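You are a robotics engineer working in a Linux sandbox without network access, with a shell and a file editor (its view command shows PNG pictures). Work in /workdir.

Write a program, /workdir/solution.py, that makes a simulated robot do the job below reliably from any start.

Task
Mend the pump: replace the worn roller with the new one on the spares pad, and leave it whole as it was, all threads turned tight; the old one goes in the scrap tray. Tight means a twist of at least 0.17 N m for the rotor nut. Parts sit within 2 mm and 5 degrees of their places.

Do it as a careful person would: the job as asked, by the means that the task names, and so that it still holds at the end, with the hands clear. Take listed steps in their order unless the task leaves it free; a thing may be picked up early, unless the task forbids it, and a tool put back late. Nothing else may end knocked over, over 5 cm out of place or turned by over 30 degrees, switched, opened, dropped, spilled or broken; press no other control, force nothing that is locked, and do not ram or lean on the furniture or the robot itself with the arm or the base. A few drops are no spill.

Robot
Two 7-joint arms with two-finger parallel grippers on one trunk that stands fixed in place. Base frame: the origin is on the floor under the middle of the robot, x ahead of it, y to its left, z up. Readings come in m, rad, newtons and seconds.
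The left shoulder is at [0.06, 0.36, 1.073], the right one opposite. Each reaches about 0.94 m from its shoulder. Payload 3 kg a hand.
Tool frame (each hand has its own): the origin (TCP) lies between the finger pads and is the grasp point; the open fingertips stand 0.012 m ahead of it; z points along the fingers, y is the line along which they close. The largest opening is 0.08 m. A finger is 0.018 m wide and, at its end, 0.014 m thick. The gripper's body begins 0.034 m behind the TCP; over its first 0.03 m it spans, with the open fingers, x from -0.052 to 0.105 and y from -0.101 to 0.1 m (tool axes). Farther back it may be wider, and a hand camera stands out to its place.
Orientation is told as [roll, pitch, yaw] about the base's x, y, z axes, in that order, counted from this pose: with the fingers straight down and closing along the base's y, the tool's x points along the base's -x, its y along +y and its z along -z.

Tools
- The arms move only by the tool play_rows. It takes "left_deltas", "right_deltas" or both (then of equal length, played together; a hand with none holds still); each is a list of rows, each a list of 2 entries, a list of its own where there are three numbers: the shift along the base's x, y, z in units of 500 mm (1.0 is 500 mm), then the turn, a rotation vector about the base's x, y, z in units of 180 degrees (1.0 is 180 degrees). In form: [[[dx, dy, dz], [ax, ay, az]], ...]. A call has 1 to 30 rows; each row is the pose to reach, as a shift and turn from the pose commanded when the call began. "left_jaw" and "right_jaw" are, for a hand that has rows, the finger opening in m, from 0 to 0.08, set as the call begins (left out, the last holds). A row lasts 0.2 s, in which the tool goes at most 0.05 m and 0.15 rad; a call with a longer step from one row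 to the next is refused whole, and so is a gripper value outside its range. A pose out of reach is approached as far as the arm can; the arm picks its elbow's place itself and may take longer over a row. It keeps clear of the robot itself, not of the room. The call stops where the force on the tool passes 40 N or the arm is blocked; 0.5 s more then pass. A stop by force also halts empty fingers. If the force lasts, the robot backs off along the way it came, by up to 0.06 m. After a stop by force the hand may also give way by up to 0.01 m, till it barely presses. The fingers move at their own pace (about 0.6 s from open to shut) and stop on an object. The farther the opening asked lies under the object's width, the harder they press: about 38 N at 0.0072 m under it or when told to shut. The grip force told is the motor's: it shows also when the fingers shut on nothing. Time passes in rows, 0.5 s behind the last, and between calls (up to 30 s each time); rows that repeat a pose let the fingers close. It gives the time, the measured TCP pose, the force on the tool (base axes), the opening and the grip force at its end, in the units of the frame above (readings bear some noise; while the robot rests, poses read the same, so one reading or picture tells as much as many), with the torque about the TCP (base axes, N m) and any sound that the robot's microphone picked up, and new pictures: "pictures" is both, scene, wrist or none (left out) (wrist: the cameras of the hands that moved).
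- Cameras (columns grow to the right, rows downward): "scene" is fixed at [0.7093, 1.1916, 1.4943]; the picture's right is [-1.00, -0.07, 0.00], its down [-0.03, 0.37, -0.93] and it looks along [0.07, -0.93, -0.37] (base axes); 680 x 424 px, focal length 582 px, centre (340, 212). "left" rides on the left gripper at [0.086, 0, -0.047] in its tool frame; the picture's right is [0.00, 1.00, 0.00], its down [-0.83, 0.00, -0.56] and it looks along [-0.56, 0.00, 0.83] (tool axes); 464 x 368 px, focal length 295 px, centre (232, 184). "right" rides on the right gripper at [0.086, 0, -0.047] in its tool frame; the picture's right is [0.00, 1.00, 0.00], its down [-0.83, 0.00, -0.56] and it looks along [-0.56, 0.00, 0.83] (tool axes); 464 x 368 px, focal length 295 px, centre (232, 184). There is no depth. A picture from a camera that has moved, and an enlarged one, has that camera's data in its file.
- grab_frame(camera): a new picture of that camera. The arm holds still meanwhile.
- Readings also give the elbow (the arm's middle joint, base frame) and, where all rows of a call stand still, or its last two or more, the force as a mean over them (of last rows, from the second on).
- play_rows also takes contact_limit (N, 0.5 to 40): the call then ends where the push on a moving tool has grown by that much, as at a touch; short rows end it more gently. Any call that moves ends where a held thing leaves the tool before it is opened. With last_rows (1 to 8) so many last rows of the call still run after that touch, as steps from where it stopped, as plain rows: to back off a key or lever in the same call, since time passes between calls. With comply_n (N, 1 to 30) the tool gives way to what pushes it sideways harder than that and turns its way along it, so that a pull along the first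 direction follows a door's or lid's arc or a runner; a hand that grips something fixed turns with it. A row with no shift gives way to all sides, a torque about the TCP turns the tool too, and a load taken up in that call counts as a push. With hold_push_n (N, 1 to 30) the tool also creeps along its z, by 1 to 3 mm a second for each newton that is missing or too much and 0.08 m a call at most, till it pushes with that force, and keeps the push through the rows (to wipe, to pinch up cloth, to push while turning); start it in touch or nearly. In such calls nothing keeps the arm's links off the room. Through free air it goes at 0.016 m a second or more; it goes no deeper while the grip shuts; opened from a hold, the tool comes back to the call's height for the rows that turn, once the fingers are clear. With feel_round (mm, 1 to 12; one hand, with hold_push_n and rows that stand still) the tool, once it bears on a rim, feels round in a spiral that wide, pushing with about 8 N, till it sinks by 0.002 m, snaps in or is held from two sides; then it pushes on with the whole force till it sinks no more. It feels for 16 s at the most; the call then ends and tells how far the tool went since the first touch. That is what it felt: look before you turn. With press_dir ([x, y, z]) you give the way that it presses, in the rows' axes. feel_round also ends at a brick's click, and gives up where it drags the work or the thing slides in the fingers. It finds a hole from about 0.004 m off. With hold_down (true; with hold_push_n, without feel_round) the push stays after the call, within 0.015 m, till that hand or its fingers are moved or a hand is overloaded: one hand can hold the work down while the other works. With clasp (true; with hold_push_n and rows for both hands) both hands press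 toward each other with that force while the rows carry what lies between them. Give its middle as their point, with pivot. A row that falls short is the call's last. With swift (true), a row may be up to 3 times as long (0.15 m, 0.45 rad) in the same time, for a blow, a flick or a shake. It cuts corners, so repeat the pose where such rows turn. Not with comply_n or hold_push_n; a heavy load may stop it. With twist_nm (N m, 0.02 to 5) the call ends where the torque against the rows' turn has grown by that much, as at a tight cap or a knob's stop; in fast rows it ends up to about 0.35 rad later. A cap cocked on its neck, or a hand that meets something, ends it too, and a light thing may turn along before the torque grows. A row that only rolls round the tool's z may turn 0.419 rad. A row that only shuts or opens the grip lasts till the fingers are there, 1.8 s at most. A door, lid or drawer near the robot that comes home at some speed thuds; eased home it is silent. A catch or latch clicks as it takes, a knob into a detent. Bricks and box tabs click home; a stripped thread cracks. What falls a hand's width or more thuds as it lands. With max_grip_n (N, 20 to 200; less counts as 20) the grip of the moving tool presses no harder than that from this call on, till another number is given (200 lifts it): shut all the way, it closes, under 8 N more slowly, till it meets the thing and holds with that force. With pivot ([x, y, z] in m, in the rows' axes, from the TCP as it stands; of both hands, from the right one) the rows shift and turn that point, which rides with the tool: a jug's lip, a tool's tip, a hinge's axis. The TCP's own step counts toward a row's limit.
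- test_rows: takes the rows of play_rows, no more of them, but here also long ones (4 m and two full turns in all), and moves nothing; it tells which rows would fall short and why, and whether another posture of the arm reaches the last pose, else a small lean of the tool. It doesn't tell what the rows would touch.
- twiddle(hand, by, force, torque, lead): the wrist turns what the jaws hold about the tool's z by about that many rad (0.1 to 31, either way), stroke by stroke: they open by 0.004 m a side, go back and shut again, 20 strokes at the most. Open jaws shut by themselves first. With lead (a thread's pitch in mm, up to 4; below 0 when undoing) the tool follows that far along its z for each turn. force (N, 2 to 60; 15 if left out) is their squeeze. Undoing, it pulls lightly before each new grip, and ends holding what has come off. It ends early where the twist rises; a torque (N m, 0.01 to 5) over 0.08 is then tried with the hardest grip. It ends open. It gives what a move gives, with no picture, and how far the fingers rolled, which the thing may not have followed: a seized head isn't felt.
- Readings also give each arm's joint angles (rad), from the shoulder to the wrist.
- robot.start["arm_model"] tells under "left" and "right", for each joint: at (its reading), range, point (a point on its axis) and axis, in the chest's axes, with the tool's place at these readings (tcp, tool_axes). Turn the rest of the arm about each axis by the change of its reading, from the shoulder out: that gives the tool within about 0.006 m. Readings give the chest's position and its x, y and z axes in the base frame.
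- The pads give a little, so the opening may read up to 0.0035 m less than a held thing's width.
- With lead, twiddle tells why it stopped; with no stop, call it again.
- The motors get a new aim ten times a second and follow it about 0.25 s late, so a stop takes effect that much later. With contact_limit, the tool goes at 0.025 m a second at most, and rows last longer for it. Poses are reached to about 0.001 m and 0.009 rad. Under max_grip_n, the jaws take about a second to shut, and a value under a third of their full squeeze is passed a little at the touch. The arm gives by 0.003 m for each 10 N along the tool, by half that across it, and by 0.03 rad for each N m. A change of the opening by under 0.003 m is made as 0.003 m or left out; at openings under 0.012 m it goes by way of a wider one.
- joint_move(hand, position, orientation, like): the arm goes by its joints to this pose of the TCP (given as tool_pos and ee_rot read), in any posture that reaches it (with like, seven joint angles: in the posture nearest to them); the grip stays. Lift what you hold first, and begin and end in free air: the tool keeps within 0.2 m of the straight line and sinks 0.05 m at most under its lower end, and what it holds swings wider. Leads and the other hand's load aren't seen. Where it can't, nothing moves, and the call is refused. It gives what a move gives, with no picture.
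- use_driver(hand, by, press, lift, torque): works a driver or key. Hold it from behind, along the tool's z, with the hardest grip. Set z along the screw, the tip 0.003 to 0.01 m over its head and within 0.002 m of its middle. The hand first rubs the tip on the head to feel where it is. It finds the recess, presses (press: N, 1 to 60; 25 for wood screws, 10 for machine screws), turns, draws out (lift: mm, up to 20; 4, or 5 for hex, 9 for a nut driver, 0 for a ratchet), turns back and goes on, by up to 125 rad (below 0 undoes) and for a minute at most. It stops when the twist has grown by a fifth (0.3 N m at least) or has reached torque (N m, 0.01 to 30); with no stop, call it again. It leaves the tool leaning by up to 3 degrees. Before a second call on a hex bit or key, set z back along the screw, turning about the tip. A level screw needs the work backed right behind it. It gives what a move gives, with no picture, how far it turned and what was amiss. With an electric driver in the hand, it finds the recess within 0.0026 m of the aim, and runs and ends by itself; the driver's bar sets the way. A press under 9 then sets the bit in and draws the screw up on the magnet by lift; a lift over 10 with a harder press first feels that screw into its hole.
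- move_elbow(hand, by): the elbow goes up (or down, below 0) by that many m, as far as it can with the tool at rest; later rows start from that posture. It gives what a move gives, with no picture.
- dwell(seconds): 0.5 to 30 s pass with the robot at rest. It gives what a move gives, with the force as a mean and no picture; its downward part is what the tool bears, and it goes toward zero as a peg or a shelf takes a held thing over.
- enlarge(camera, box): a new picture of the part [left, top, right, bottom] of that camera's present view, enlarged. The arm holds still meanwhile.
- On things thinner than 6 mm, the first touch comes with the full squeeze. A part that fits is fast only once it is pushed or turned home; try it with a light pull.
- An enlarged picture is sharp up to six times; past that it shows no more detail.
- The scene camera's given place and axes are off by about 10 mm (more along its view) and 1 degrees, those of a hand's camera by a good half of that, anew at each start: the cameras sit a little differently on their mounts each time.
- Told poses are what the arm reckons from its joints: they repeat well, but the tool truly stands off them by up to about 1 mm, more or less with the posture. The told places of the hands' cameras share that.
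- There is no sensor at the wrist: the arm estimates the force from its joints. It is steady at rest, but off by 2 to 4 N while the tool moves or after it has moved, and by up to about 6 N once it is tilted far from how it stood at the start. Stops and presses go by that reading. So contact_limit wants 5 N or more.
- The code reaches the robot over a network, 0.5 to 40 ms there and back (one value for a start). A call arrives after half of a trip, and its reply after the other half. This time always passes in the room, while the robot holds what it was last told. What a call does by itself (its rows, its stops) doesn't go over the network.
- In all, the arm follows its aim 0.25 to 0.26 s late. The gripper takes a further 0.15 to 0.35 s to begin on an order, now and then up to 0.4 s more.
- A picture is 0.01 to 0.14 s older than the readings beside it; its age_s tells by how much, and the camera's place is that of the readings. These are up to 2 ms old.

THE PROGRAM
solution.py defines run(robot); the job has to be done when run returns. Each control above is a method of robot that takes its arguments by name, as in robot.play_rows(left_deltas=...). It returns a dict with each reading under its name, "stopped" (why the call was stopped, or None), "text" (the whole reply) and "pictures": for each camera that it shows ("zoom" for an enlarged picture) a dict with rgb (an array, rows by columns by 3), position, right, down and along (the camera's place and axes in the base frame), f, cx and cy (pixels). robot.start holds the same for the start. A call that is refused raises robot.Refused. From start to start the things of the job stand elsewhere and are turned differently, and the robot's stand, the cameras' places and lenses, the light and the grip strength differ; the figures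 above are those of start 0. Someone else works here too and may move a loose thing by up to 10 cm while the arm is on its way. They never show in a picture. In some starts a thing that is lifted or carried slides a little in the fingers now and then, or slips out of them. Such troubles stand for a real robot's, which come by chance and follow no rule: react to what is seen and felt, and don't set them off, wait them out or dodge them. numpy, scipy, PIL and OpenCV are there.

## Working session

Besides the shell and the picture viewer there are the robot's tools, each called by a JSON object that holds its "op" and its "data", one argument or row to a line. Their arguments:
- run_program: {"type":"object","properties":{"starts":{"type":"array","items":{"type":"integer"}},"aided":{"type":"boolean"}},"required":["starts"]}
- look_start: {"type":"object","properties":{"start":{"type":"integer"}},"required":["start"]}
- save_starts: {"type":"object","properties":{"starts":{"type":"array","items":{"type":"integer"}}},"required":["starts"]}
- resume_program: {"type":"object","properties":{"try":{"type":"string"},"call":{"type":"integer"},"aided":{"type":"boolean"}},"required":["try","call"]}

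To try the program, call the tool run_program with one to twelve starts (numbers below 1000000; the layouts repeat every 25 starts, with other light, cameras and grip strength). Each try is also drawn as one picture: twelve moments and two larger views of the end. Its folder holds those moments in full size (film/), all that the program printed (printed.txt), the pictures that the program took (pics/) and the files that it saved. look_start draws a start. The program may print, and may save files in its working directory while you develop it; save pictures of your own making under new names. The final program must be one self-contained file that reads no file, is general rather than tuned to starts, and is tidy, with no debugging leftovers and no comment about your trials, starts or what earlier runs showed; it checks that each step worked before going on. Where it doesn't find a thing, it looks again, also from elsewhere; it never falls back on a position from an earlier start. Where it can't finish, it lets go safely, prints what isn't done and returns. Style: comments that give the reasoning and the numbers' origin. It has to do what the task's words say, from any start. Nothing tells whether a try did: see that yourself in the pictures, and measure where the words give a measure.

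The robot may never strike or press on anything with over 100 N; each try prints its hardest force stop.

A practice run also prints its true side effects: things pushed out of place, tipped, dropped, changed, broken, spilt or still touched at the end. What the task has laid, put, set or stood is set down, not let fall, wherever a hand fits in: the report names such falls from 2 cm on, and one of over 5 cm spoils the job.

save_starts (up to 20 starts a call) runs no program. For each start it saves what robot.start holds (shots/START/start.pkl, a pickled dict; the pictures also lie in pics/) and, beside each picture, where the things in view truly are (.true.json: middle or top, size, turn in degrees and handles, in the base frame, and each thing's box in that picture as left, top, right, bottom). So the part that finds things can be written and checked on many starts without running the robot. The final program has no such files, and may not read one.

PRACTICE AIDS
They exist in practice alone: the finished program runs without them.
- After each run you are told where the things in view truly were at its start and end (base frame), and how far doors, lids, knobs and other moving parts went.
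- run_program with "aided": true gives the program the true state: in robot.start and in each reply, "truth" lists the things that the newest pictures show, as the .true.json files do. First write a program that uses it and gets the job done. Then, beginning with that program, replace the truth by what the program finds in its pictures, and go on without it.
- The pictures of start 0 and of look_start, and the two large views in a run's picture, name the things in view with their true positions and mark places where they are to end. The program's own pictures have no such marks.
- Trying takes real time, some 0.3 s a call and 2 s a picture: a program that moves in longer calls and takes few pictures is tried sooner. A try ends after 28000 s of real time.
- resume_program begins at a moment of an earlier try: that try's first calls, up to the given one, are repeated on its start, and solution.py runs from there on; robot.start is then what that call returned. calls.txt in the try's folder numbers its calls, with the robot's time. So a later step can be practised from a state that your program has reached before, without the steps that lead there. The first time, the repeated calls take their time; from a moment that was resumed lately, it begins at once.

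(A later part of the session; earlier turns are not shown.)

```bash
cd /workdir; sed -n 1,460p dev/sol.py
```

```text
"""Replace the worn roller of a peristaltic pump."""
from contextlib import suppress
from dataclasses import dataclass, field
from functools import cached_property
from itertools import combinations
from typing import NamedTuple

import cv2
import numpy as np
from scipy.optimize import least_squares
from scipy.spatial.transform import Rotation

UP = np.array([0.0, 0.0, 1.0])
USUAL_BENCH = 0.87
FINGERTIP, PAD_MIDDLE, STAND_OFF = 0.012, 0.007, 0.038
ARM_LENGTH, WRIST_OFFSET, HAND_LENGTH = 0.719, 0.088, 0.207
PITCH, THREAD_TURNS = 0.001, 6
SHAFT_TOP, PIN_TOP, TRACK_TOP = 0.120, 0.097, 0.080
TRAY_FLOOR, TRAY_RIM, PAD_TOP = 0.004, 0.025, 0.003
PLATE_SPAN = 0.066
JAW_MARGIN = 0.01
MATCH = 0.45
THIRD = 2 * np.pi / 3
FLIP = Rotation.from_euler("x", np.pi)


class Stuck(Exception):
    """The job cannot go on."""


class Mishap(Exception):
    """A step went wrong in a way that another attempt may mend."""


class Crowded(Mishap):
    """There is no room for the hand at a part."""

    def __init__(self, part):
        super().__init__(f"there is no room for the hand at the {part.name}")
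        self.part = part


class Bumped(Mishap):
    """The hand met something on its way."""


class Slipped(Mishap):
    """The held part left the fingers."""


# ---------------------------------------------------------------- geometry

def about_z(angle):
    return Rotation.from_rotvec(np.multiply.outer(angle, UP))


def towards(angle):
    return np.stack([np.cos(angle), np.sin(angle), 0 * angle], axis=-1)


def wrap(angle, period=2 * np.pi):
    return (angle + period / 2) % period - period / 2


def distance(a, b):
    return np.linalg.norm(np.asarray(a)[..., :2] - np.asarray(b)[..., :2], axis=-1)


def lean_and_yaw(attitude):
    *_, z, w = attitude.as_quat()
    yaw = wrap(2 * np.arctan2(z, w))
    return (attitude * about_z(-yaw)).as_rotvec(), yaw


def pairings(*choices):
    return [values.ravel() for values in np.meshgrid(*choices, indexing="ij")]


# ---------------------------------------------------------------- the parts

def rim(points, outward, face, convex):
    end = np.broadcast_to(face * UP, points.shape)
    return np.c_[points, np.cross(UP, outward), end, outward if convex else end, np.zeros(len(points))].reshape(-1, 4, 13)


def circle(radius, z, face, middle=0, convex=True, arcs=12):
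    outward = towards(np.linspace(0, 2 * np.pi, 4 * arcs, endpoint=False))
    return rim(middle + radius * outward + z * UP, outward, face, convex)


def hole(radius, z, face, middle=0):
    return circle(radius, z, face, middle, convex=False, arcs=6)


def cylinder(radius, bottom, top):
    heights = np.linspace(bottom, top, 2 + 4 * round((top - bottom) / 0.004))[1:-1]
    flanks = [[*(z * UP), *(side * UP), *UP, *-UP, radius] for side in (1, -1) for z in heights]
    return np.concatenate([circle(radius, bottom, -1), circle(radius, top, 1), np.reshape(flanks, (-1, 4, 13))])


def rounded_triangle(corners, radius, z, face):
    rims = []
    for corner, following in zip(corners, np.roll(corners, -1, axis=0)):
        outward = towards(np.arctan2(corner[1], corner[0]) + np.linspace(-THIRD / 2, THIRD / 2, 16))
        rims.append(rim(corner + (radius - 0.0004) * outward + z * UP, outward, face, True))
        side = np.linspace(corner, following, 24) + radius * outward[-1] + z * UP
        rims.append(rim(side, np.tile(outward[-1], (24, 1)), face, True))
    return np.concatenate(rims)


PINS = 0.028 * towards(np.pi + np.arange(3) * THIRD)
KNOB_RIMS = np.concatenate([circle(0.014, 0.104, 1), circle(0.014, 0.099, -1), circle(0.011, 0.082, -1)])
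NUT_RIMS = np.concatenate([cylinder(0.0122, 0.004, 0.014), hole(0.0033, 0.014, 1), hole(0.0033, 0, -1),
                           hole(0.0082, 0, -1)])
PLATE_RIMS = np.concatenate([rounded_triangle(PINS, 0.012, 0.005, 1), rounded_triangle(PINS, 0.012, 0, -1),
                             circle(0.013, 0.016, 1, convex=False), hole(0.0033, 0.016, 1), hole(0.0033, 0, -1),
                             *(hole(0.003, z, face, pin) for pin in PINS for z, face in ((0.005, 1), (0, -1)))])
ROLLER_RIMS = np.concatenate([cylinder(0.0104, 0, 0.028), hole(0.003, 0.028, 1), hole(0.003, 0, -1)])
ROTOR_RIMS = np.concatenate([circle(0.038, 0, 1, arcs=24), *(circle(0.0104, 0.028, 1, pin) for pin in PINS[1:])])

BLACK = ((-0.25, 0.3), (-0.22, 0.42), (-9, -0.5))
PALE = ((-0.28, 0.18), (-0.17, 0.22), (-1.3, 9))
BRASS = ((-0.1, 0.7), (0.8, 9), (-9, 9))
BLUE = ((-0.8, -0.06), (-0.8, -0.15), (-9, 9))
BROWN = ((0.1, 0.7), (0.25, 1.0), (-9, 9))
RED = ((0.72, 9), (-0.25, 0.7), (-9, 9))
GREEN = ((-9, -0.4), (0.08, 0.55), (-9, 9))


@dataclass(eq=False)
class Part:
    name: str
    rims: np.ndarray
    radius: float
    height: float
    seat: float
    colour: tuple
    blob: tuple
    entry: float = 0.0
    diameter: float = 0.0
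    grip_height: float = 0.0
    keyed: bool = False
    tumbles: bool = False
    place: np.ndarray = field(default_factory=lambda: np.zeros(3))
    attitude: Rotation = field(default_factory=Rotation.identity)
    spot: np.ndarray = None

    @property
    def axis(self):
        return self.attitude.apply(UP)

    @property
    def yaw(self):
        return lean_and_yaw(self.attitude)[1]

    @property
    def face_down(self):
        return self.keyed and self.axis[2] < -0.3

    @property
    def width(self):
        return PLATE_SPAN if self.face_down else self.diameter

    @property
    def middle(self):
        return self.place + self.axis * self.height / 2

    @property
    def top(self):
        return self.middle[2] + self.half_height(self.axis)

    def half_height(self, axis):
        return self.height / 2 * abs(axis[..., 2]) + self.radius * np.hypot(axis[..., 0], axis[..., 1])

    def put(self, middle, attitude):
        self.place, self.attitude = middle - attitude.apply(UP) * self.height / 2, attitude


@dataclass
class Grip:
    middle: np.ndarray
    attitude: Rotation

    @property
    def straight(self):
        return self.attitude.apply(UP)[2] > 0.999


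# ---------------------------------------------------------------- pictures

def blur(image, sigma):
    return cv2.GaussianBlur(image, (0, 0), sigma)


def ramp(value, low, high):
    return np.clip((value - low) / (high - low), 0, 1).astype(np.float32)


class Grid:
    def __init__(self, middle, size, cell):
        self.cell = cell
        self.corner = np.asarray(middle)[:2] - np.asarray(size) / 2
        self.shape = (round(size[0] / cell), round(size[1] / cell))

    def place(self, cells):
        return self.corner + np.asarray(cells) * self.cell

    def places(self):
        return self.place(np.moveaxis(np.indices(self.shape), 0, -1))

    def peak(self, image):
        return self.place(np.unravel_index(image.argmax(), self.shape))

    def read(self, image, places):
        cells = np.clip(np.rint((places[..., :2] - self.corner) / self.cell).astype(int), 0, np.array(self.shape) - 1)
        return image[cells[..., 0], cells[..., 1]]

    def disc(self, radius):
        return cv2.getStructuringElement(cv2.MORPH_ELLIPSE, (2 * round(radius / self.cell) + 1,) * 2)

    def ring_mean(self, image, inner, outer):
        half = int(outer / self.cell)
        radius = np.hypot(*np.mgrid[-half:half + 1, -half:half + 1]) * self.cell
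        ring = ((radius >= inner) & (radius <= outer)).astype(np.float32)
        return cv2.filter2D(image, -1, ring / ring.sum())

    def swell(self, image, margin):
        return cv2.dilate(np.float32(image), self.disc(margin))

    def room(self, blocked):
        return cv2.distanceTransform(np.uint8(~blocked), cv2.DIST_L2, 5) * self.cell


class Camera:
    def __init__(self):
        self.mount = np.zeros(6)
        self.white = np.ones(3, np.float32)

    def balance(self, views):
        self.white = np.float32(np.median([view.rgb[:view.clear_rows] for view in views], axis=(0, 1, 2)))


class View:
    def __init__(self, picture, camera):
        self.camera, self.rgb, self.f = camera, np.asarray(picture["rgb"]), picture["f"]
        self.centre = np.array([picture["cx"], picture["cy"]]) - 0.5
        self.told_place = np.array(picture["position"], float)
        self.told_axes = Rotation.from_matrix(np.column_stack([picture[k] for k in ("right", "down", "along")]))
        self.clear_rows = int(self.centre[1] + 0.22 * self.f)
        self.masks = {}

    @cached_property
    def balanced(self):
        balanced = np.float32(self.rgb) / self.camera.white
        return np.where(self.rgb > 248, balanced.max(axis=2, keepdims=True), balanced)

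    @cached_property
    def colour(self):
        return np.log(0.85 * self.balanced + 0.15)

    @cached_property
    def grey(self):
        return self.colour.mean(axis=2)

    def mask(self, colour):
        if colour not in self.masks:
            red, green, blue = cv2.split(np.log(blur(self.balanced, np.sqrt(self.f / 300)) + 0.05))
            self.masks[colour] = np.min([ramp(np.minimum(value - low, high - value), -0.05, 0.05) for value, (low, high)
                                         in zip((red - green, green - blue, (red + green + blue) / 3), colour)], axis=0)
        return self.masks[colour]

    def pose(self):
        shift, turn = np.split(self.camera.mount, 2)
        return self.told_place + self.told_axes.apply(shift), (self.told_axes * Rotation.from_rotvec(turn)).as_matrix()

    def project(self, points):
        place, axes = self.pose()
        local = (points - place) @ axes
        return self.centre + self.f * local[..., :2] / np.maximum(local[..., 2:], 1e-3)

    def on_level(self, pixels, z):
        place, axes = self.pose()
        rays = np.c_[(pixels - self.centre) / self.f, np.ones(len(pixels))] @ axes.T
        return place[:2] + rays[:, :2] * (z - place[2]) / rays[:, 2:]

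    def from_above(self, image, grid, z):
        place, axes = self.pose()
        lens = np.array([[self.f, 0, self.centre[0]], [0, self.f, self.centre[1]], [0, 0, 1]])
        plane = np.column_stack([(0, grid.cell, 0), (grid.cell, 0, 0), np.r_[grid.corner, z] - place])
        return cv2.warpPerspective(image[:self.clear_rows], lens @ axes.T @ plane, grid.shape[::-1],
                                   flags=cv2.INTER_LINEAR | cv2.WARP_INVERSE_MAP)

    def covers(self, grid, z, margin):
        seen = self.from_above(np.ones_like(self.grey), grid, z)
        return cv2.erode(seen, grid.disc(margin)) > 0.99


def grain(view, grid, z):
    flat = view.from_above(view.grey, grid, z)
    fine = blur(flat, 0.8) - blur(flat, 3)
    return view.covers(grid, z, 0.005) * fine / np.sqrt(blur(fine ** 2, 5) + 1e-4)


def match_patches(first, second, reach, half=16):
    found, wide = [], half + reach
    for row in range(wide, first.shape[0] - wide, 24):
        for col in range(wide, first.shape[1] - wide, 24):
            patch = np.s_[row - half:row + half, col - half:col + half]
            if not (first[patch].all() and second[patch].all()):
                continue
            window = second[row - wide:row + wide, col - wide:col + wide]
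            fit = cv2.matchTemplate(window, first[patch], cv2.TM_CCOEFF_NORMED)
            _, best, _, (j, i) = cv2.minMaxLoc(fit)
            if best < 0.55 or not (0 < i < 2 * reach and 0 < j < 2 * reach):
                continue
            before, after = np.array([fit[i - 1, j], fit[i, j - 1]]), np.array([fit[i + 1, j], fit[i, j + 1]])
            sharpness = 2 * best - before - after
            if sharpness.min() > 0.04:
                found.append([(row, col), (row + i - reach, col + j - reach) + (after - before) / (2 * sharpness)])
    return np.reshape(found, (-1, 2, 2))


def calibrate(views, grid, bench):
    camera = views[0].camera
    for reach in (30, 20, 4):
        pairs = []
        for (a, grain_a), (b, grain_b) in combinations([(view, grain(view, grid, bench)) for view in views], 2):
            places = np.insert(grid.place(match_patches(grain_a, grain_b, reach)), 2, bench, axis=2)
            pairs.append((a, a.project(places[:, 0]), b, b.project(places[:, 1])))
        weights = np.concatenate([np.full((len(in_a), 1), np.sqrt(4 / (len(in_a) + 12))) for _, in_a, _, _ in pairs])

        def misfit(mount):
            camera.mount = mount
            gaps = np.concatenate([a.on_level(in_a, bench) - b.on_level(in_b, bench) for a, in_a, b, in_b in pairs])
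            return np.r_[(weights * np.arcsinh(gaps / 0.0005)).ravel(), mount / 0.006]

        camera.mount = least_squares(misfit, camera.mount, x_scale=0.01, method="lm").x
    return len(weights) > 150


def bare_bench(views, grid, z):
    agreement = np.zeros(grid.shape, np.float32)
    for a, b in combinations([grain(view, grid, z) for view in views], 2):
        energy = np.sqrt((blur(a * a, 4) + 0.05) * (blur(b * b, 4) + 0.05))
        for shift in ((0, 0), (0, 1), (1, 0), (0, -1), (-1, 0)):
            agreement = np.maximum(agreement, blur(a * np.roll(b, shift, (0, 1)), 4) / energy)
    bare = cv2.morphologyEx(np.uint8(blur(agreement, 2) > 0.62), cv2.MORPH_CLOSE, grid.disc(0.004))
    return cv2.morphologyEx(bare, cv2.MORPH_OPEN, grid.disc(0.012)) > 0


def mean_over_views(views, grid, z, score):
    seen = [view.covers(grid, z, 0.012) for view in views]
    return np.sum([covered * score(view) for view, covered in zip(views, seen)], axis=0) / (np.sum(seen, axis=0) + 0.5)


def coloured_patch(views, grid, z, colour):
    share = mean_over_views(views, grid, z, lambda view: view.from_above(view.mask(colour), grid, z))
    mask = cv2.morphologyEx(np.uint8(share > 0.4), cv2.MORPH_OPEN, grid.disc(0.004))
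    outlines = [cv2.convexHull(outline) for outline in cv2.findContours(mask, cv2.RETR_EXTERNAL, cv2.CHAIN_APPROX_SIMPLE)[0]]
    return cv2.drawContours(0 * mask, sorted(outlines, key=cv2.contourArea)[-1:], -1, 1, cv2.FILLED) > 0


def likeness(views, grid, part, foot):
    level, face, *around = part.blob

    def score(view):
        image = view.from_above(view.mask(part.colour) * (1 + view.grey * (part.colour is PALE)), grid, foot + level)
        return grid.ring_mean(image, *face) - np.max([grid.ring_mean(image, *ring) for ring in around], axis=0)

    return mean_over_views(views, grid, foot + level, score)


def novelty(earlier, grid, z):
    def score(view):
        change = view.from_above(view.colour, grid, z) - earlier[view].from_above(earlier[view].colour, grid, z)
        change = np.linalg.norm(blur(change, 0.7) - blur(change, 8), axis=2)
        change = change / (change + 0.15)
        return grid.ring_mean(change, 0, 0.01) - grid.ring_mean(change, 0.024, 0.032)

    return mean_over_views(list(earlier), grid, z, score)


def pump_likeness(views, grid, z):
    total = 0
    for view in views:
        blue = view.mask(BLUE)
        dark = ramp(-blur(view.grey, 1), 0.1, 0.4) * (1 - blue)
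        total += (grid.ring_mean(view.from_above(blue, grid, z), 0, 0.032)
                  * grid.ring_mean(view.from_above(dark, grid, z - 0.02), 0.046, 0.06))
    return total / len(views)


def contrast(view, part, places, turns, gap, offset=0.0):
    eye, axes = view.pose()
    turns, places = np.float32(axes.T @ turns).swapaxes(0, 1), np.float32((places - eye) @ axes).T[..., None, None]
    rims = np.float32(part.rims.T)
    points, along = np.tensordot(turns, rims[0:3], 1) + places, np.tensordot(turns, rims[3:6], 1)
    facing = [np.sum(np.tensordot(turns, normal[:, 1], 1) * points[:, :, 1], axis=0) <= 0 for normal in (rims[6:9], rims[9:12])]
    across = np.array([points[i - 2] * along[i - 1] - points[i - 1] * along[i - 2] for i in range(3)])
    length = np.sqrt(np.sum(across ** 2, axis=0)) + 1e-9
    image = blur(np.dstack([view.colour, view.mask(part.colour)]), max(0.7, 0.6 * gap * view.f / np.linalg.norm(places[:, 0])))
    sides = []
    for shift in (offset - gap, offset + gap):
        x, y, z = (points + across * ((rims[12] + float(shift)) / length)).reshape(3, len(length), -1)
        pixels = (float(centre) + value * (view.f / z) for centre, value in zip(view.centre, (x, y)))
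        seen = cv2.remap(image, *pixels, cv2.INTER_LINEAR, borderValue=(np.nan,) * 4)
        sides.append(seen.reshape(*length.shape, 4).mean(axis=1))
    step = np.sqrt((sides[1] - sides[0]) ** 2 @ np.float32((1, 1, 1, 0.25)))
    shown = (facing[0] | facing[1]) * length[:, 1] / np.linalg.norm(points[:, :, 1], axis=0)
    return np.nan_to_num([step, np.maximum(sides[0][..., 3], sides[1][..., 3]), shown])


class Fit(NamedTuple):
    match: float
    evidence: float
    place: np.ndarray
    attitude: Rotation


def fit(views, part, place, attitude, doubts):
    random = np.random.default_rng(0)
    spread = np.diag(doubts)[np.flatnonzero(doubts)]
    pivot = part.rims[..., 2].mean() * UP
    size = np.abs(part.rims[..., :3] - pivot).max()

    def posed(trials):
        changes = trials @ spread
        turns = (attitude * Rotation.from_rotvec(changes[:, 3:])).as_matrix()
        return place + attitude.apply(pivot) + changes[:, :3] - turns @ pivot, turns

    def contrasts(*arguments):
        return np.concatenate([contrast(view, part, *arguments) for view in views], axis=2)

    trials = random.uniform(-1, 1, (700 * len(spread), len(spread)))
    extent = np.max(spread * (1, 1, 1, size, size, size))
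    for scatter in len(trials) ** (-1 / len(spread)) * 0.75 ** np.arange(12):
        step, own, length = contrasts(*posed(trials), np.clip(scatter * extent, 0.00025 * len(views), size / 10))
        ranking = np.argsort(-np.sum(length * (own + 0.5) * (step / (step + 0.15) - 0.3), axis=1))
        best = trials[ranking[:len(trials) // 100 + 10]]
        parents, first, second = random.choice(best, (3, 100 * len(spread)))
        trials = np.r_[best, random.normal(parents, scatter / 2) + random.uniform(0, 0.8, (len(parents), 1)) * (first - second)]
    places, turns = posed(best[:5].mean(axis=0, keepdims=True))
    gap = max(0.0003, 1.8 * np.linalg.norm(place - views[0].told_place) / views[0].f)
    (inside, *_), (step, own, length), (outside, *_) = (contrasts(places, turns, gap, offset * gap) for offset in (-3, 0, 3))
    sharp = length * (step > 1.2 * np.maximum(inside, outside) + 0.01)
    coloured = np.reshape(sharp * (own > 0.3), (len(views), -1)).sum(axis=1) * len(views)
    match = min(sharp.sum(), 3 * coloured.min()) / length.sum()
    if part.colour is PALE:
        body = places[0] + (pivot + 0.6 * (part.rims[..., :3] - pivot)) @ turns[0].T
        match = min(match, *(2 * cv2.remap(view.mask(PALE), np.float32(view.project(body)), None, cv2.INTER_LINEAR).mean()
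                             for view in views))
    return Fit(match, np.sum(length * (step / (step + 0.15) - 0.3)), places[0], Rotation.from_matrix(turns[0]))


# ---------------------------------------------------------------- one arm

class Hand:
    def __init__(self, robot, name):
        self.robot, self.name, self.reading = robot, name, robot.start
        self.side = 1 if name == "left" else -1
```

```bash
cd /workdir; sed -n 460,900p dev/sol.py
```

```text
        self.side = 1 if name == "left" else -1
        model = robot.start["arm_model"][name]
        self.shoulder = np.add(robot.start["chest position"], model["point"][0])
        self.rest = self.shoulder + (0.39, self.side * 0.09, 0.15)
        self.roll_sign = np.sign(model["axis"][6][2])
        self.roll_range = np.sort(self.roll_sign * np.array(model["range"][6]))
        self.aim = self.attitude
        self.camera = Camera()
        self.trued = False
        self.holding = None
        self.heard = ""

    def read(self, what):
        return np.array(self.reading[f"{self.name}_{what}"])

    @property
    def tcp(self):
        return self.read("tool_pos")

    @property
    def attitude(self):
        return Rotation.from_euler("xyz", self.read("ee_rot"))

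    @property
    def yaw(self):
        return lean_and_yaw(self.attitude)[1]

    @property
    def wrist_roll(self):
        return self.roll_sign * self.read("joint angles")[6]

    @property
    def wound_up(self):
        joints = self.read("joint angles")
        return abs(joints[[0, 2, 4]]).max() > 1.4 or joints[5] < 0.1

    def spare_reach(self, points, attitudes=about_z(0)):
        along, across = np.split(attitudes.inv().apply(points - self.shoulder)[..., ::-1], [1], axis=-1)
        return ARM_LENGTH - np.hypot(along[..., 0] + HAND_LENGTH, np.linalg.norm(across, axis=-1) - WRIST_OFFSET)

    def wrist_for(self, points, attitudes):
        x, y, z = (points + attitudes.apply(UP * HAND_LENGTH) - self.shoulder).T
        slope = 0.4 + 3 * self.spare_reach(points, attitudes) - 1.8 * z
        x, y, z = attitudes.inv().apply(towards(np.arctan2(y, x)) - np.multiply.outer(slope, UP)).T
        return -np.arctan2(y, x), np.arctan2(np.hypot(x, y), -z)

    def reaches(self, points, attitudes):
        roll, bend = self.wrist_for(points, attitudes)
        off_centre = abs(wrap(roll - self.roll_range.mean()))
        return (self.spare_reach(points, attitudes) > 0.002) & (off_centre < np.ptp(self.roll_range) / 2 - 0.35) & (bend > 0.4)

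    def within_reach(self, point, attitude):
        axis = np.cross(point - self.shoulder, UP)
        for lean in np.arange(0, 0.9, 0.01):
            leant = Rotation.from_rotvec(lean * axis / np.linalg.norm(axis)) * attitude
            if self.spare_reach(point, leant) > 0:
                return leant
        raise Mishap("a place is out of the arm's reach")

    def play(self, rows, jaw=None, **options):
        options[f"{self.name}_deltas"] = [[list(shift / 0.5), list(turn / np.pi)] for shift, turn in rows]
        if jaw is not None:
            options[f"{self.name}_jaw"] = jaw
        self.reading = self.robot.play_rows(**options)
        self.heard += str(self.reading.get("heard"))
        stopped = self.reading["stopped"] or ""
        if self.holding and ("left the tool" in stopped or self.read("finger_gap") < self.holding.width - 0.008):
            raise Slipped(f"the {self.holding.name} slipped out of the fingers")
        return stopped

    def go(self, point, attitude, step, **options):
        self.aim = self.aim if attitude is None else attitude
        end = self.within_reach(point, self.aim)
        end_lean, end_yaw = lean_and_yaw(end)
        for _ in range(8):
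            lean, yaw = lean_and_yaw(self.attitude)
            *_, forearm, bend, _ = self.read("joint angles")
            middle = self.roll_range.mean() - self.wrist_roll - self.roll_sign * forearm * np.cos(bend)
            roll = middle + wrap(self.wrist_for(point, end)[0] - self.wrist_for(self.tcp, self.attitude)[0] - middle)
            shift, tip, turn = point - self.tcp, end_lean - lean, roll + wrap(end_yaw - yaw - roll)
            count = 1 + int(max(np.linalg.norm(shift) / step, (abs(turn) + np.linalg.norm(tip)) / 0.14))
            rows = []
            for share in np.arange(1, min(count, 26) + 1) / count:
                between = Rotation.from_rotvec(lean + share * tip) * about_z(yaw + share * turn)
                rows.append((share * shift, (between * self.attitude.inv()).as_rotvec()))
            stopped = self.play(rows, **options)
            if stopped or len(rows) == count:
                return stopped
        return "the arm makes no headway"

    def move(self, point, attitude=None, jaw=None, **options):
        stopped = self.go(point, attitude, 0.02 if self.holding else 0.04, jaw=jaw, **options)
        if stopped:
            raise Bumped(stopped)

    def settle(self, point, attitude=None):
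        for _ in range(3):
            self.move(point, attitude, contact_limit=12)
            if np.linalg.norm(self.tcp - point) < 0.0005:
                break
        if np.linalg.norm(self.tcp - point) > 0.002 or (self.attitude * self.aim.inv()).magnitude() > 0.06:
            raise Bumped("the arm fell short of its pose")

    def feel_to(self, point, force=7):
        return bool(self.go(point, None, 0.0015, contact_limit=force))

    def shift(self, rise, count=1, **options):
        return self.play([(UP * rise * (i + 1) / count, 0 * UP) for i in range(count)], **options)

    def press(self, force, **options):
        self.shift(0, 8, hold_push_n=force, **options)

    def set_jaws(self, opening):
        self.shift(0, 2, jaw=opening)

    def roll(self, angle, rise, step=0.4, **options):
        count = 1 + int(abs(angle) / step)
        stopped = self.play([(UP * rise * share, UP * angle * share) for share in np.arange(1, count + 1) / count], **options)
        self.aim = about_z(self.yaw)
        return stopped

    def look(self):
        self.whole_view = View(self.robot.grab_frame(camera=self.name)["pictures"][self.name], self.camera)
        self.whole_attitude, self.whole_tcp = self.attitude, self.tcp
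        return self.whole_view

    def look_at(self, point, radius):
        point = self.whole_tcp + (self.whole_attitude * self.attitude.inv()).apply(point - self.tcp)
        view = self.whole_view
        size = np.array(view.rgb.shape[1::-1])
        share = np.clip(2 * view.f * radius / np.linalg.norm(point - view.told_place) / size[1], 1 / 6, 0.9)
        corner = np.clip(view.project(point) - share * size / 2, 0, (1 - share) * size)
        box = [int(edge) for edge in (*corner, *(corner + share * size))]
        return View(self.robot.enlarge(camera=self.name, box=box)["pictures"]["zoom"], self.camera)


def hand_outline(width):
    points = [(x, y, z) for x, z in ((-0.04, 0.034), (-0.02, 0.034), (0, 0.034), (0.02, 0.034), (0.036, 0.034), (0.051, 0.043))
              for y in np.linspace(-0.101, 0.101, 15)]
    points += [(x, y, z) for x, z in ((-0.055, 0.035), (-0.07, 0.036), (-0.085, 0.044), (-0.099, 0.052), (-0.118, 0.09))
               for y in (-0.03, -0.01, 0.01, 0.03)]
    points += [(*(0.055 * towards(angle))[:2], z) for angle in np.arange(8) * np.pi / 4 for z in (0.08, 0.12, 0.16, 0.2, 0.24)]
    points += [(x, side * ((width + JAW_MARGIN) / 2 + y), z) for x in (-0.009, 0, 0.009) for side in (1, -1)
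               for y, z in ((-0.004, -FINGERTIP), (0.005, -FINGERTIP), (0.014, -FINGERTIP), (0.02, 0.01), (0.026, 0.025))]
    return np.array(points)


# ---------------------------------------------------------------- the job

YAWS = np.radians(np.arange(-180, 180, 10))
SURVEY = [(-0.09, 0.30, 0.26, 0), (-0.03, 0.32, 0.11, -2.35), (-0.03, 0.32, 0.11, 0.8), (-0.03, 0.26, 0.21, 1.2),
          (-0.03, 0.26, 0.21, -1.2), (-0.03, 0.26, 0.21, 0), (0.0, 0.14, 0.28, 0), (-0.11, 0.08, 0.26, 0)]


class Job:
    def __init__(self, robot):
        self.robot = robot
        self.hands = [Hand(robot, "left"), Hand(robot, "right")]
        self.hand = self.pump_hand = self.grip = self.stray = self.lost = None
        self.bench = USUAL_BENCH
        self.guard = Part("guard", KNOB_RIMS, radius=0.063, height=0.104, seat=0.050, entry=TRACK_TOP,
                          diameter=0.028, grip_height=0.097, colour=BLACK, blob=(0.093, (0, 0.011), (0.026, 0.032)))
        self.nut = Part("rotor nut", NUT_RIMS, radius=0.0125, height=0.014, seat=0.107, entry=SHAFT_TOP, tumbles=True,
                        diameter=0.025, grip_height=0.014, colour=BRASS, blob=(0.012, (0.005, 0.011), (0.017, 0.023)))
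        self.plate = Part("rotor plate", PLATE_RIMS, radius=0.041, height=0.016, seat=0.091, entry=SHAFT_TOP, keyed=True,
                          diameter=0.026, grip_height=0.019, colour=BLUE, blob=(0.005, (0, 0.026), (0.044, 0.052)))
        roller = dict(rims=ROLLER_RIMS, radius=0.0105, height=0.028, seat=0.063, entry=PIN_TOP, tumbles=True,
                      diameter=0.021, grip_height=0.027)
        self.worn = Part("worn roller", colour=BROWN, blob=(0.018, (0, 0.009), (0.022, 0.028)), **roller)
        self.new = Part("new roller", colour=PALE, blob=(0.029, (0.005, 0.009), (0, 0.002), (0.012, 0.017)), **roller)
        self.rotor = Part("rotor", ROTOR_RIMS, radius=0.039, height=0.034, seat=0.063, keyed=True,
                          colour=PALE, blob=(0.008, (0, 0.032), (0.046, 0.058)))
        self.parts = [self.guard, self.nut, self.plate, self.worn, self.new]
        self.fitted = [self.worn, self.plate, self.nut, self.guard]
        self.engaged = THREAD_TURNS
        self.bumps, self.missed_at = [], np.zeros(3)

    # ------------------------------------------------------------ getting about

    def at(self, place, height):
        return np.r_[place[:2], self.bench + height]

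    def use(self, hand):
        if self.hand not in (None, hand):
            self.withdraw(self.hand)
        self.hand = hand

    def pump_hands(self):
        spare = [hand.spare_reach(self.at(self.rotor.place, 0.16)) for hand in self.hands]
        return [hand for hand, reach in zip(self.hands, spare) if reach >= min(max(spare), 0.01)]

    def choose_hand(self, place, hands=None):
        point = self.at(place, 0.06)
        self.use(max(hands or self.hands, key=lambda hand: min(hand.spare_reach(point), 0.02) + 0.005 * (hand is self.hand)))

    def withdraw(self, hand):
        hand.move(np.r_[hand.tcp[:2], max(hand.tcp[2], self.bench + 0.2)])
        hand.move(hand.rest, about_z(0), jaw=None if hand.holding else 0.08)
        if hand.wound_up:
            print("UNWIND", hand.read("joint angles"))  #DEV
            with suppress(self.robot.Refused):
                hand.reading = self.robot.joint_move(hand=hand.name, position=list(hand.rest), orientation=[0, 0, 0],
                                                     like=list(self.robot.start[f"{hand.name}_joint angles"]))

    def safe_level(self):
        held = self.hand.holding
        tallest = max([self.bench + SHAFT_TOP + (self.lost.height if self.lost else 0)]
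                      + [part.top for part in self.parts if part is not held])
        hanging = held.grip_height + (0 if self.grip.straight else held.radius / 2) if held else 0
        return tallest + 0.014 + max(hanging, FINGERTIP + 0.005)

    def rise(self):
        if self.hand.tcp[2] < self.safe_level() - 0.003:
            self.hand.move(np.r_[self.hand.tcp[:2], self.safe_level()])

    def travel(self, point, attitude, jaw=None):
        self.rise()
        if self.hand.wound_up:
            self.withdraw(self.hand)
        self.hand.move(np.r_[point[:2], max(point[2], self.safe_level())], attitude, jaw)
        if distance(self.hand.tcp, point) > 0.02:
            raise Bumped("the arm fell short of its pose")
        if point[2] < self.safe_level():
            self.hand.move(point, contact_limit=12)

    def look_from(self, point, yaw=0.0):
        self.travel(point, about_z(yaw), jaw=0.08)
        return self.hand.look()

    # ------------------------------------------------------------ the first look round

    def find_pump(self):
        grid, level = Grid((0.7, 0), (0.7, 1.3), 0.004), self.bench + self.plate.seat
        views = [View(self.robot.start["pictures"][hand.name], hand.camera) for hand in self.hands]
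        for aside in (0.2, 0.4, None):
            for view in views:
                view.camera.balance([view])
            score = pump_likeness(views, grid, level)
            if score.max() > 0.07:
                return self.place_pump(grid.peak(score), 0.0)
            if aside is None:
                raise Stuck("the pump is not in sight")
            for hand in self.hands:
                hand.move(self.at((0.58, hand.side * aside), 0.35), about_z(0))
            views = [hand.look() for hand in self.hands]

    def place_pump(self, middle, yaw):
        self.rotor.place, self.rotor.attitude = self.at(middle, self.rotor.seat), about_z(yaw)
        for part in self.fitted:
            part.place, part.attitude = self.seat_of(part), self.rotor.attitude

    def seat_of(self, part):
        offset = self.rotor.attitude.apply(PINS[0]) if part in (self.worn, self.new) else 0
        return self.at(self.rotor.place + offset, part.seat + (part is self.nut) * (THREAD_TURNS - self.engaged) * PITCH)

    def look_round(self, hand):
        self.use(hand)
        return [self.look_from(self.at(self.origin + (ahead, hand.side * aside, 0), height), hand.side * yaw)
                for ahead, aside, height, yaw in SURVEY]

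    def survey(self):
        self.find_pump()
        self.origin = pump = self.rotor.place
        self.hands.sort(key=lambda hand: hand.spare_reach(pump))
        self.hand = self.hands[1]
        self.first_views = {hand: self.look_round(hand) for hand in self.hands}
        for hand, views in self.first_views.items():
            hand.camera.balance(views)

        def calibrate_both():
            for hand, views in self.first_views.items():
                if not calibrate(views, Grid(pump + (0, hand.side * 0.22, 0), (0.42, 0.52), 0.001), self.bench):
                    raise Stuck(f"the {hand.name} camera shows too little of the bench to be calibrated")

        calibrate_both()
        views, near = sum(self.first_views.values(), []), Grid(pump, (0.2, 0.2), 0.002)
        self.place_pump(near.peak(pump_likeness(views, near, self.bench + self.plate.seat + 0.005)), 0.0)
        self.map_bench(views)
        self.measure_pump(true_up=False)
        self.bench = self.gauge(self.guard, 0.025) - self.guard.seat - self.guard.height
        calibrate_both()
        self.place_pump(self.rotor.place, 0.0)
        self.new.place = next(iter(self.candidates(self.new, views, {})), self.at(pump, 0))
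        for part in (self.guard, self.plate, self.nut):
            part.spot = self.plan_parking(part)[0]

    def map_bench(self, views):
        self.grid = grid = Grid(self.rotor.place + (0.03, 0, 0), (0.56, 1.1), 0.0012)
        self.places = grid.places()
        self.tray = coloured_patch(views, grid, self.bench + 0.6 * TRAY_RIM, RED)
        self.pad = coloured_patch(views, grid, self.bench + PAD_TOP, GREEN)
        bare = bare_bench(views, grid, self.bench)
        known = bare | self.tray | self.pad | (np.abs(self.places - self.rotor.place[:2]).max(axis=2) < 0.1)
        self.table = grid.room(~(cv2.morphologyEx(np.uint8(known), cv2.MORPH_CLOSE, grid.disc(0.025)) > 0)) > 0.012
        self.bare = bare & self.table
        self.surroundings = 1.4 * np.maximum(grid.room(self.table) - 0.006, 0) * (self.places[..., 0] > self.rotor.place[0] - 0.08)

    def find_tray(self):
        for _ in range(4):
            if self.tray.any():
                middle = self.tray_middle()
                self.choose_hand(middle)
                views = [self.look_from(self.at(middle + (-0.06, aside, 0), 0.22)) for aside in (0, self.hand.side * 0.06)]
            else:
                middle, views = None, self.look_round(self.hands[0]) + self.look_round(self.hands[1])
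            self.tray = coloured_patch(views, self.grid, self.bench + 0.6 * TRAY_RIM, RED)
            self.tray &= self.tray.sum() * self.grid.cell ** 2 > 0.002
            if middle is not None and self.tray.any() and distance(middle, self.tray_middle()) < 0.015:
                return
        raise Stuck("the scrap tray is not to be found")

    def tray_middle(self):
        return self.at(np.mean(self.places[self.tray], axis=0), TRAY_FLOOR)

    # ------------------------------------------------------------ room for the hand

    def heights(self, without, planned=False):
        tray = self.tray * np.where(self.grid.room(~self.tray) < 0.008, TRAY_RIM, TRAY_FLOOR)
        squared = about_z(wrap(self.rotor.yaw, THIRD)).as_matrix()[:2, :2]
        along, across = np.moveaxis((self.places - self.rotor.place[:2]) @ squared, 2, 0)
        radii = np.hypot(along, across)
        shapes = [((abs(along) < 0.075) & (abs(across) < 0.075), self.guard.seat), (radii < 0.06, self.rotor.seat),
                  ((abs(along + 0.08) < 0.011) & (abs(abs(across) - 0.043) < 0.008), 0.04),
                  ((abs(radii - 0.047) < 0.007) & (along > -0.6 * radii), TRACK_TOP), (radii < 0.0055, SHAFT_TOP)]
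        shapes += [(distance(self.places, self.rotor.place + pin) < radius, PIN_TOP)
                   for pin, radius in zip(self.rotor.attitude.apply(PINS), (0.003, self.new.radius, self.new.radius))]
        for part in self.parts:
            if part is not without:
                radius = max(part.radius, distance(part.place, part.middle) + 0.5 * part.radius)
                shapes.append((distance(self.places, part.middle) < radius, part.top - self.bench))
                if planned and part.spot is not None:
                    shapes.append((distance(self.places, part.spot) < part.radius, part.height + PAD_TOP))
        return np.max([self.surroundings, tray, self.pad * PAD_TOP] + [inside * top for inside, top in shapes], axis=0)

    def best_pose(self, part, points, attitudes, costs, width=None):
        costs = np.where(self.hand.reaches(points, attitudes), costs, np.inf)
        for point, attitude in self.bumps:
            alike = abs((attitude.inv() * attitudes).as_matrix()[:, 1, 1]) > 0.8
            costs += 0.6 * (alike & (np.linalg.norm(points - point, axis=1) < 0.06))
        heights, outline = self.heights(part), hand_outline(width or part.width)
        outline = np.r_[outline, outline + UP * STAND_OFF]
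        maps = [(self.bench + self.grid.swell(heights, margin), price)
                for margin, price in ((0.002, np.inf), (0.005, 0.2), (0.009, 0.1), (0.016, 0.1))]
        least, best = np.inf, None
        for batch in np.array_split(np.argsort(costs), 1 + len(costs) // 1000):
            if costs[batch[0]] >= least:
                break
            hands = points[batch, None] + outline @ attitudes[batch].as_matrix().transpose(0, 2, 1)
            totals = costs[batch] + sum(np.where((hands[..., 2] < self.grid.read(tops, hands) + 0.0005).any(axis=1), price, 0)
                                        for tops, price in maps)
            if totals.min() < least:
                least, best = totals.min(), batch[totals.argmin()]
        if best is None:
            raise Crowded(part)
        print(f"P {part.name} {np.round(points[best], 3)} {np.round(attitudes[best].as_euler('ZYX', degrees=True))} cost {costs[best]:.2f} {least:.2f}")  #DEV
        return best

    def plan_grip(self, part):
        slant = 180 if part.tumbles else 90 if part.keyed and not part.face_down else 35
        headings = np.pi / 6 + np.arange(6) * np.pi / 3 if part.face_down else YAWS - part.yaw
        yaws, slants, backs = pairings(headings, np.radians(np.arange(-slant, slant + 1, 5)), PAD_MIDDLE + np.arange(4) * 0.0017)
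        if part.face_down:
            pads = PINS[abs(towards(yaws + np.pi / 2) @ PINS.T).argmax(axis=1)] / 4 + 0.005 * UP
        else:
            pads = np.outer(part.grip_height - PAD_MIDDLE + 0.005 * part.keyed * abs(np.sin(slants)), UP)
        pitches = slants + np.pi * part.face_down
        attitudes = part.attitude * about_z(yaws) * Rotation.from_euler("y", pitches[:, None])
        wrists = attitudes.apply(UP)
        points = part.place + part.attitude.apply(pads) + backs[:, None] * wrists
        costs = (abs(slants) + 0.3 * (slants != 0) + 40 * backs + 0.02 * attitudes.magnitude()
                 + np.where(wrists[:, 2] < 0.5, np.inf, 0))
        best = self.best_pose(part, points, attitudes, costs)
        return points[best], attitudes[best]

    def plan_rest(self, part, spots):
        yaws, pitches = pairings(YAWS, np.radians(np.arange(-60, 61, 5)))
        attitudes = Rotation.from_euler("ZY", np.c_[yaws, pitches])
        axes = (attitudes * self.grip.attitude).apply(UP)
        tilts = np.arccos(np.clip(abs(axes[:, 2]) if part in (self.worn, self.new) else axes[:, 2], -1, 1))
        upright = tilts < (0.6 if part is self.nut else 0.4)
        lying = part.tumbles & (abs(tilts - np.pi / 2) < 0.27)
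        costs = 0.02 * abs(yaws) + np.select([upright, lying, tilts > np.pi - 0.1],
                                             [2 * tilts, 1.8 + 0.3 * axes[:, 0] + 2 * abs(axes[:, 2]), 4], np.inf)
        i, j = pairings(np.arange(len(spots)), np.flatnonzero(np.isfinite(costs)))
        middles = spots[i] + UP * part.half_height(axes[j])[:, None]
        room_ahead = self.grid.read(self.grid.room(self.heights(part) > 0.03), middles + 0.08 * axes[j])
        costs = costs[j] + 30 * distance(spots[i], spots[0]) + 15 * lying[j] * np.maximum(0.08 - room_ahead, 0)
        best = self.best_pose(part, middles - attitudes[j].apply(self.grip.middle), attitudes[j], costs)
        return spots[i[best]], attitudes[j[best]]

    def plan_parking(self, part):
        heights, grid = self.heights(part, planned=True), self.grid
        spots = []
        for floor, ground, margin in ((0, self.bare, part.radius + 0.008), (PAD_TOP, self.pad, max(0.025, 0.7 * part.radius))):
            fits = (grid.room(~ground) > margin) & (grid.room(heights > floor + 0.001) > part.radius + 0.008)
            spots.append(np.insert(self.places[::7, ::7][fits[::7, ::7]], 2, self.bench + floor, axis=1))
        spots = np.concatenate(spots)
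        if not len(spots):
            raise Stuck(f"there is no room on the bench for the {part.name}")
        others = [other.spot if other in self.fitted else other.place for other in self.parts if other is not part]
        others = [place for place in others if place is not None] + [self.tray_middle()] * bool(self.tray.any())
        apart = part.radius + (0.13 if part is self.guard else 0.06)
        costs = (distance(spots, self.rotor.place)
                 + 1.0 * (np.max([hand.spare_reach(spots + UP * (part.height + 0.04)) for hand in self.pump_hands()], axis=0) < 0.005)
                 + 4 * np.maximum(0.07 - grid.read(grid.room(~self.table), spots), 0)
                 + 5 * sum(np.maximum(apart - distance(spots, place), 0) for place in others))
        if self.hand.holding and not self.grip.straight:
            costs += 4 * np.maximum(0.13 - grid.read(grid.room(heights > 0.03), spots), 0)
        i, yaws = pairings(np.arange(len(spots)), YAWS)
        best = self.best_pose(part, spots[i] + UP * part.grip_height, about_z(yaws), costs[i] + 0.02 * abs(yaws))
        return spots[np.argsort(distance(spots, spots[i[best]]))[:200]]

    # ------------------------------------------------------------ finding parts

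    def view_point(self, part):
        return np.r_[part.middle[:2], max(part.top + 0.055, self.safe_level())]

    def close_up(self, part, doubt):
        reach = np.abs(part.rims[..., :2]).max()
        return self.hand.look_at(part.place + part.axis * part.rims[..., 2].mean(), reach + doubt + 0.012)

    def measure(self, part, doubt):
        doubts = (doubt, doubt, 0, 0, 0, 0.15 * part.keyed)
        match, _, place, attitude = fit([self.close_up(part, doubt)], part, part.place, part.attitude, doubts)
        print(f"M {part.name} {np.round(place, 4)} d{np.round((place - part.place)[:2] * 1000, 1)} yaw {lean_and_yaw(attitude)[1]:.3f} q{match:.2f}")  #DEV
        if match >= MATCH:
            part.place, part.attitude = place, attitude
        return match >= MATCH

    def examine(self, part):
        x, y, _ = self.rotor.place - part.middle
        heading = np.clip(np.arctan2(y, x), -1.2, 1.2) * (0.06 < np.hypot(x, y) < 0.14)
        point = self.view_point(part)
        inward = (self.hand.shoulder - point) / distance(self.hand.shoulder, point) * (1, 1, 0)
        point += inward * np.clip(-self.hand.spare_reach(point), 0, 0.07)
        views = []
        for yaw in (0.8, -0.8):
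            self.travel(point, about_z(heading + yaw), jaw=0.08)
            views.append(self.close_up(part, 0.018))
        return self.recognise(part, views)
```

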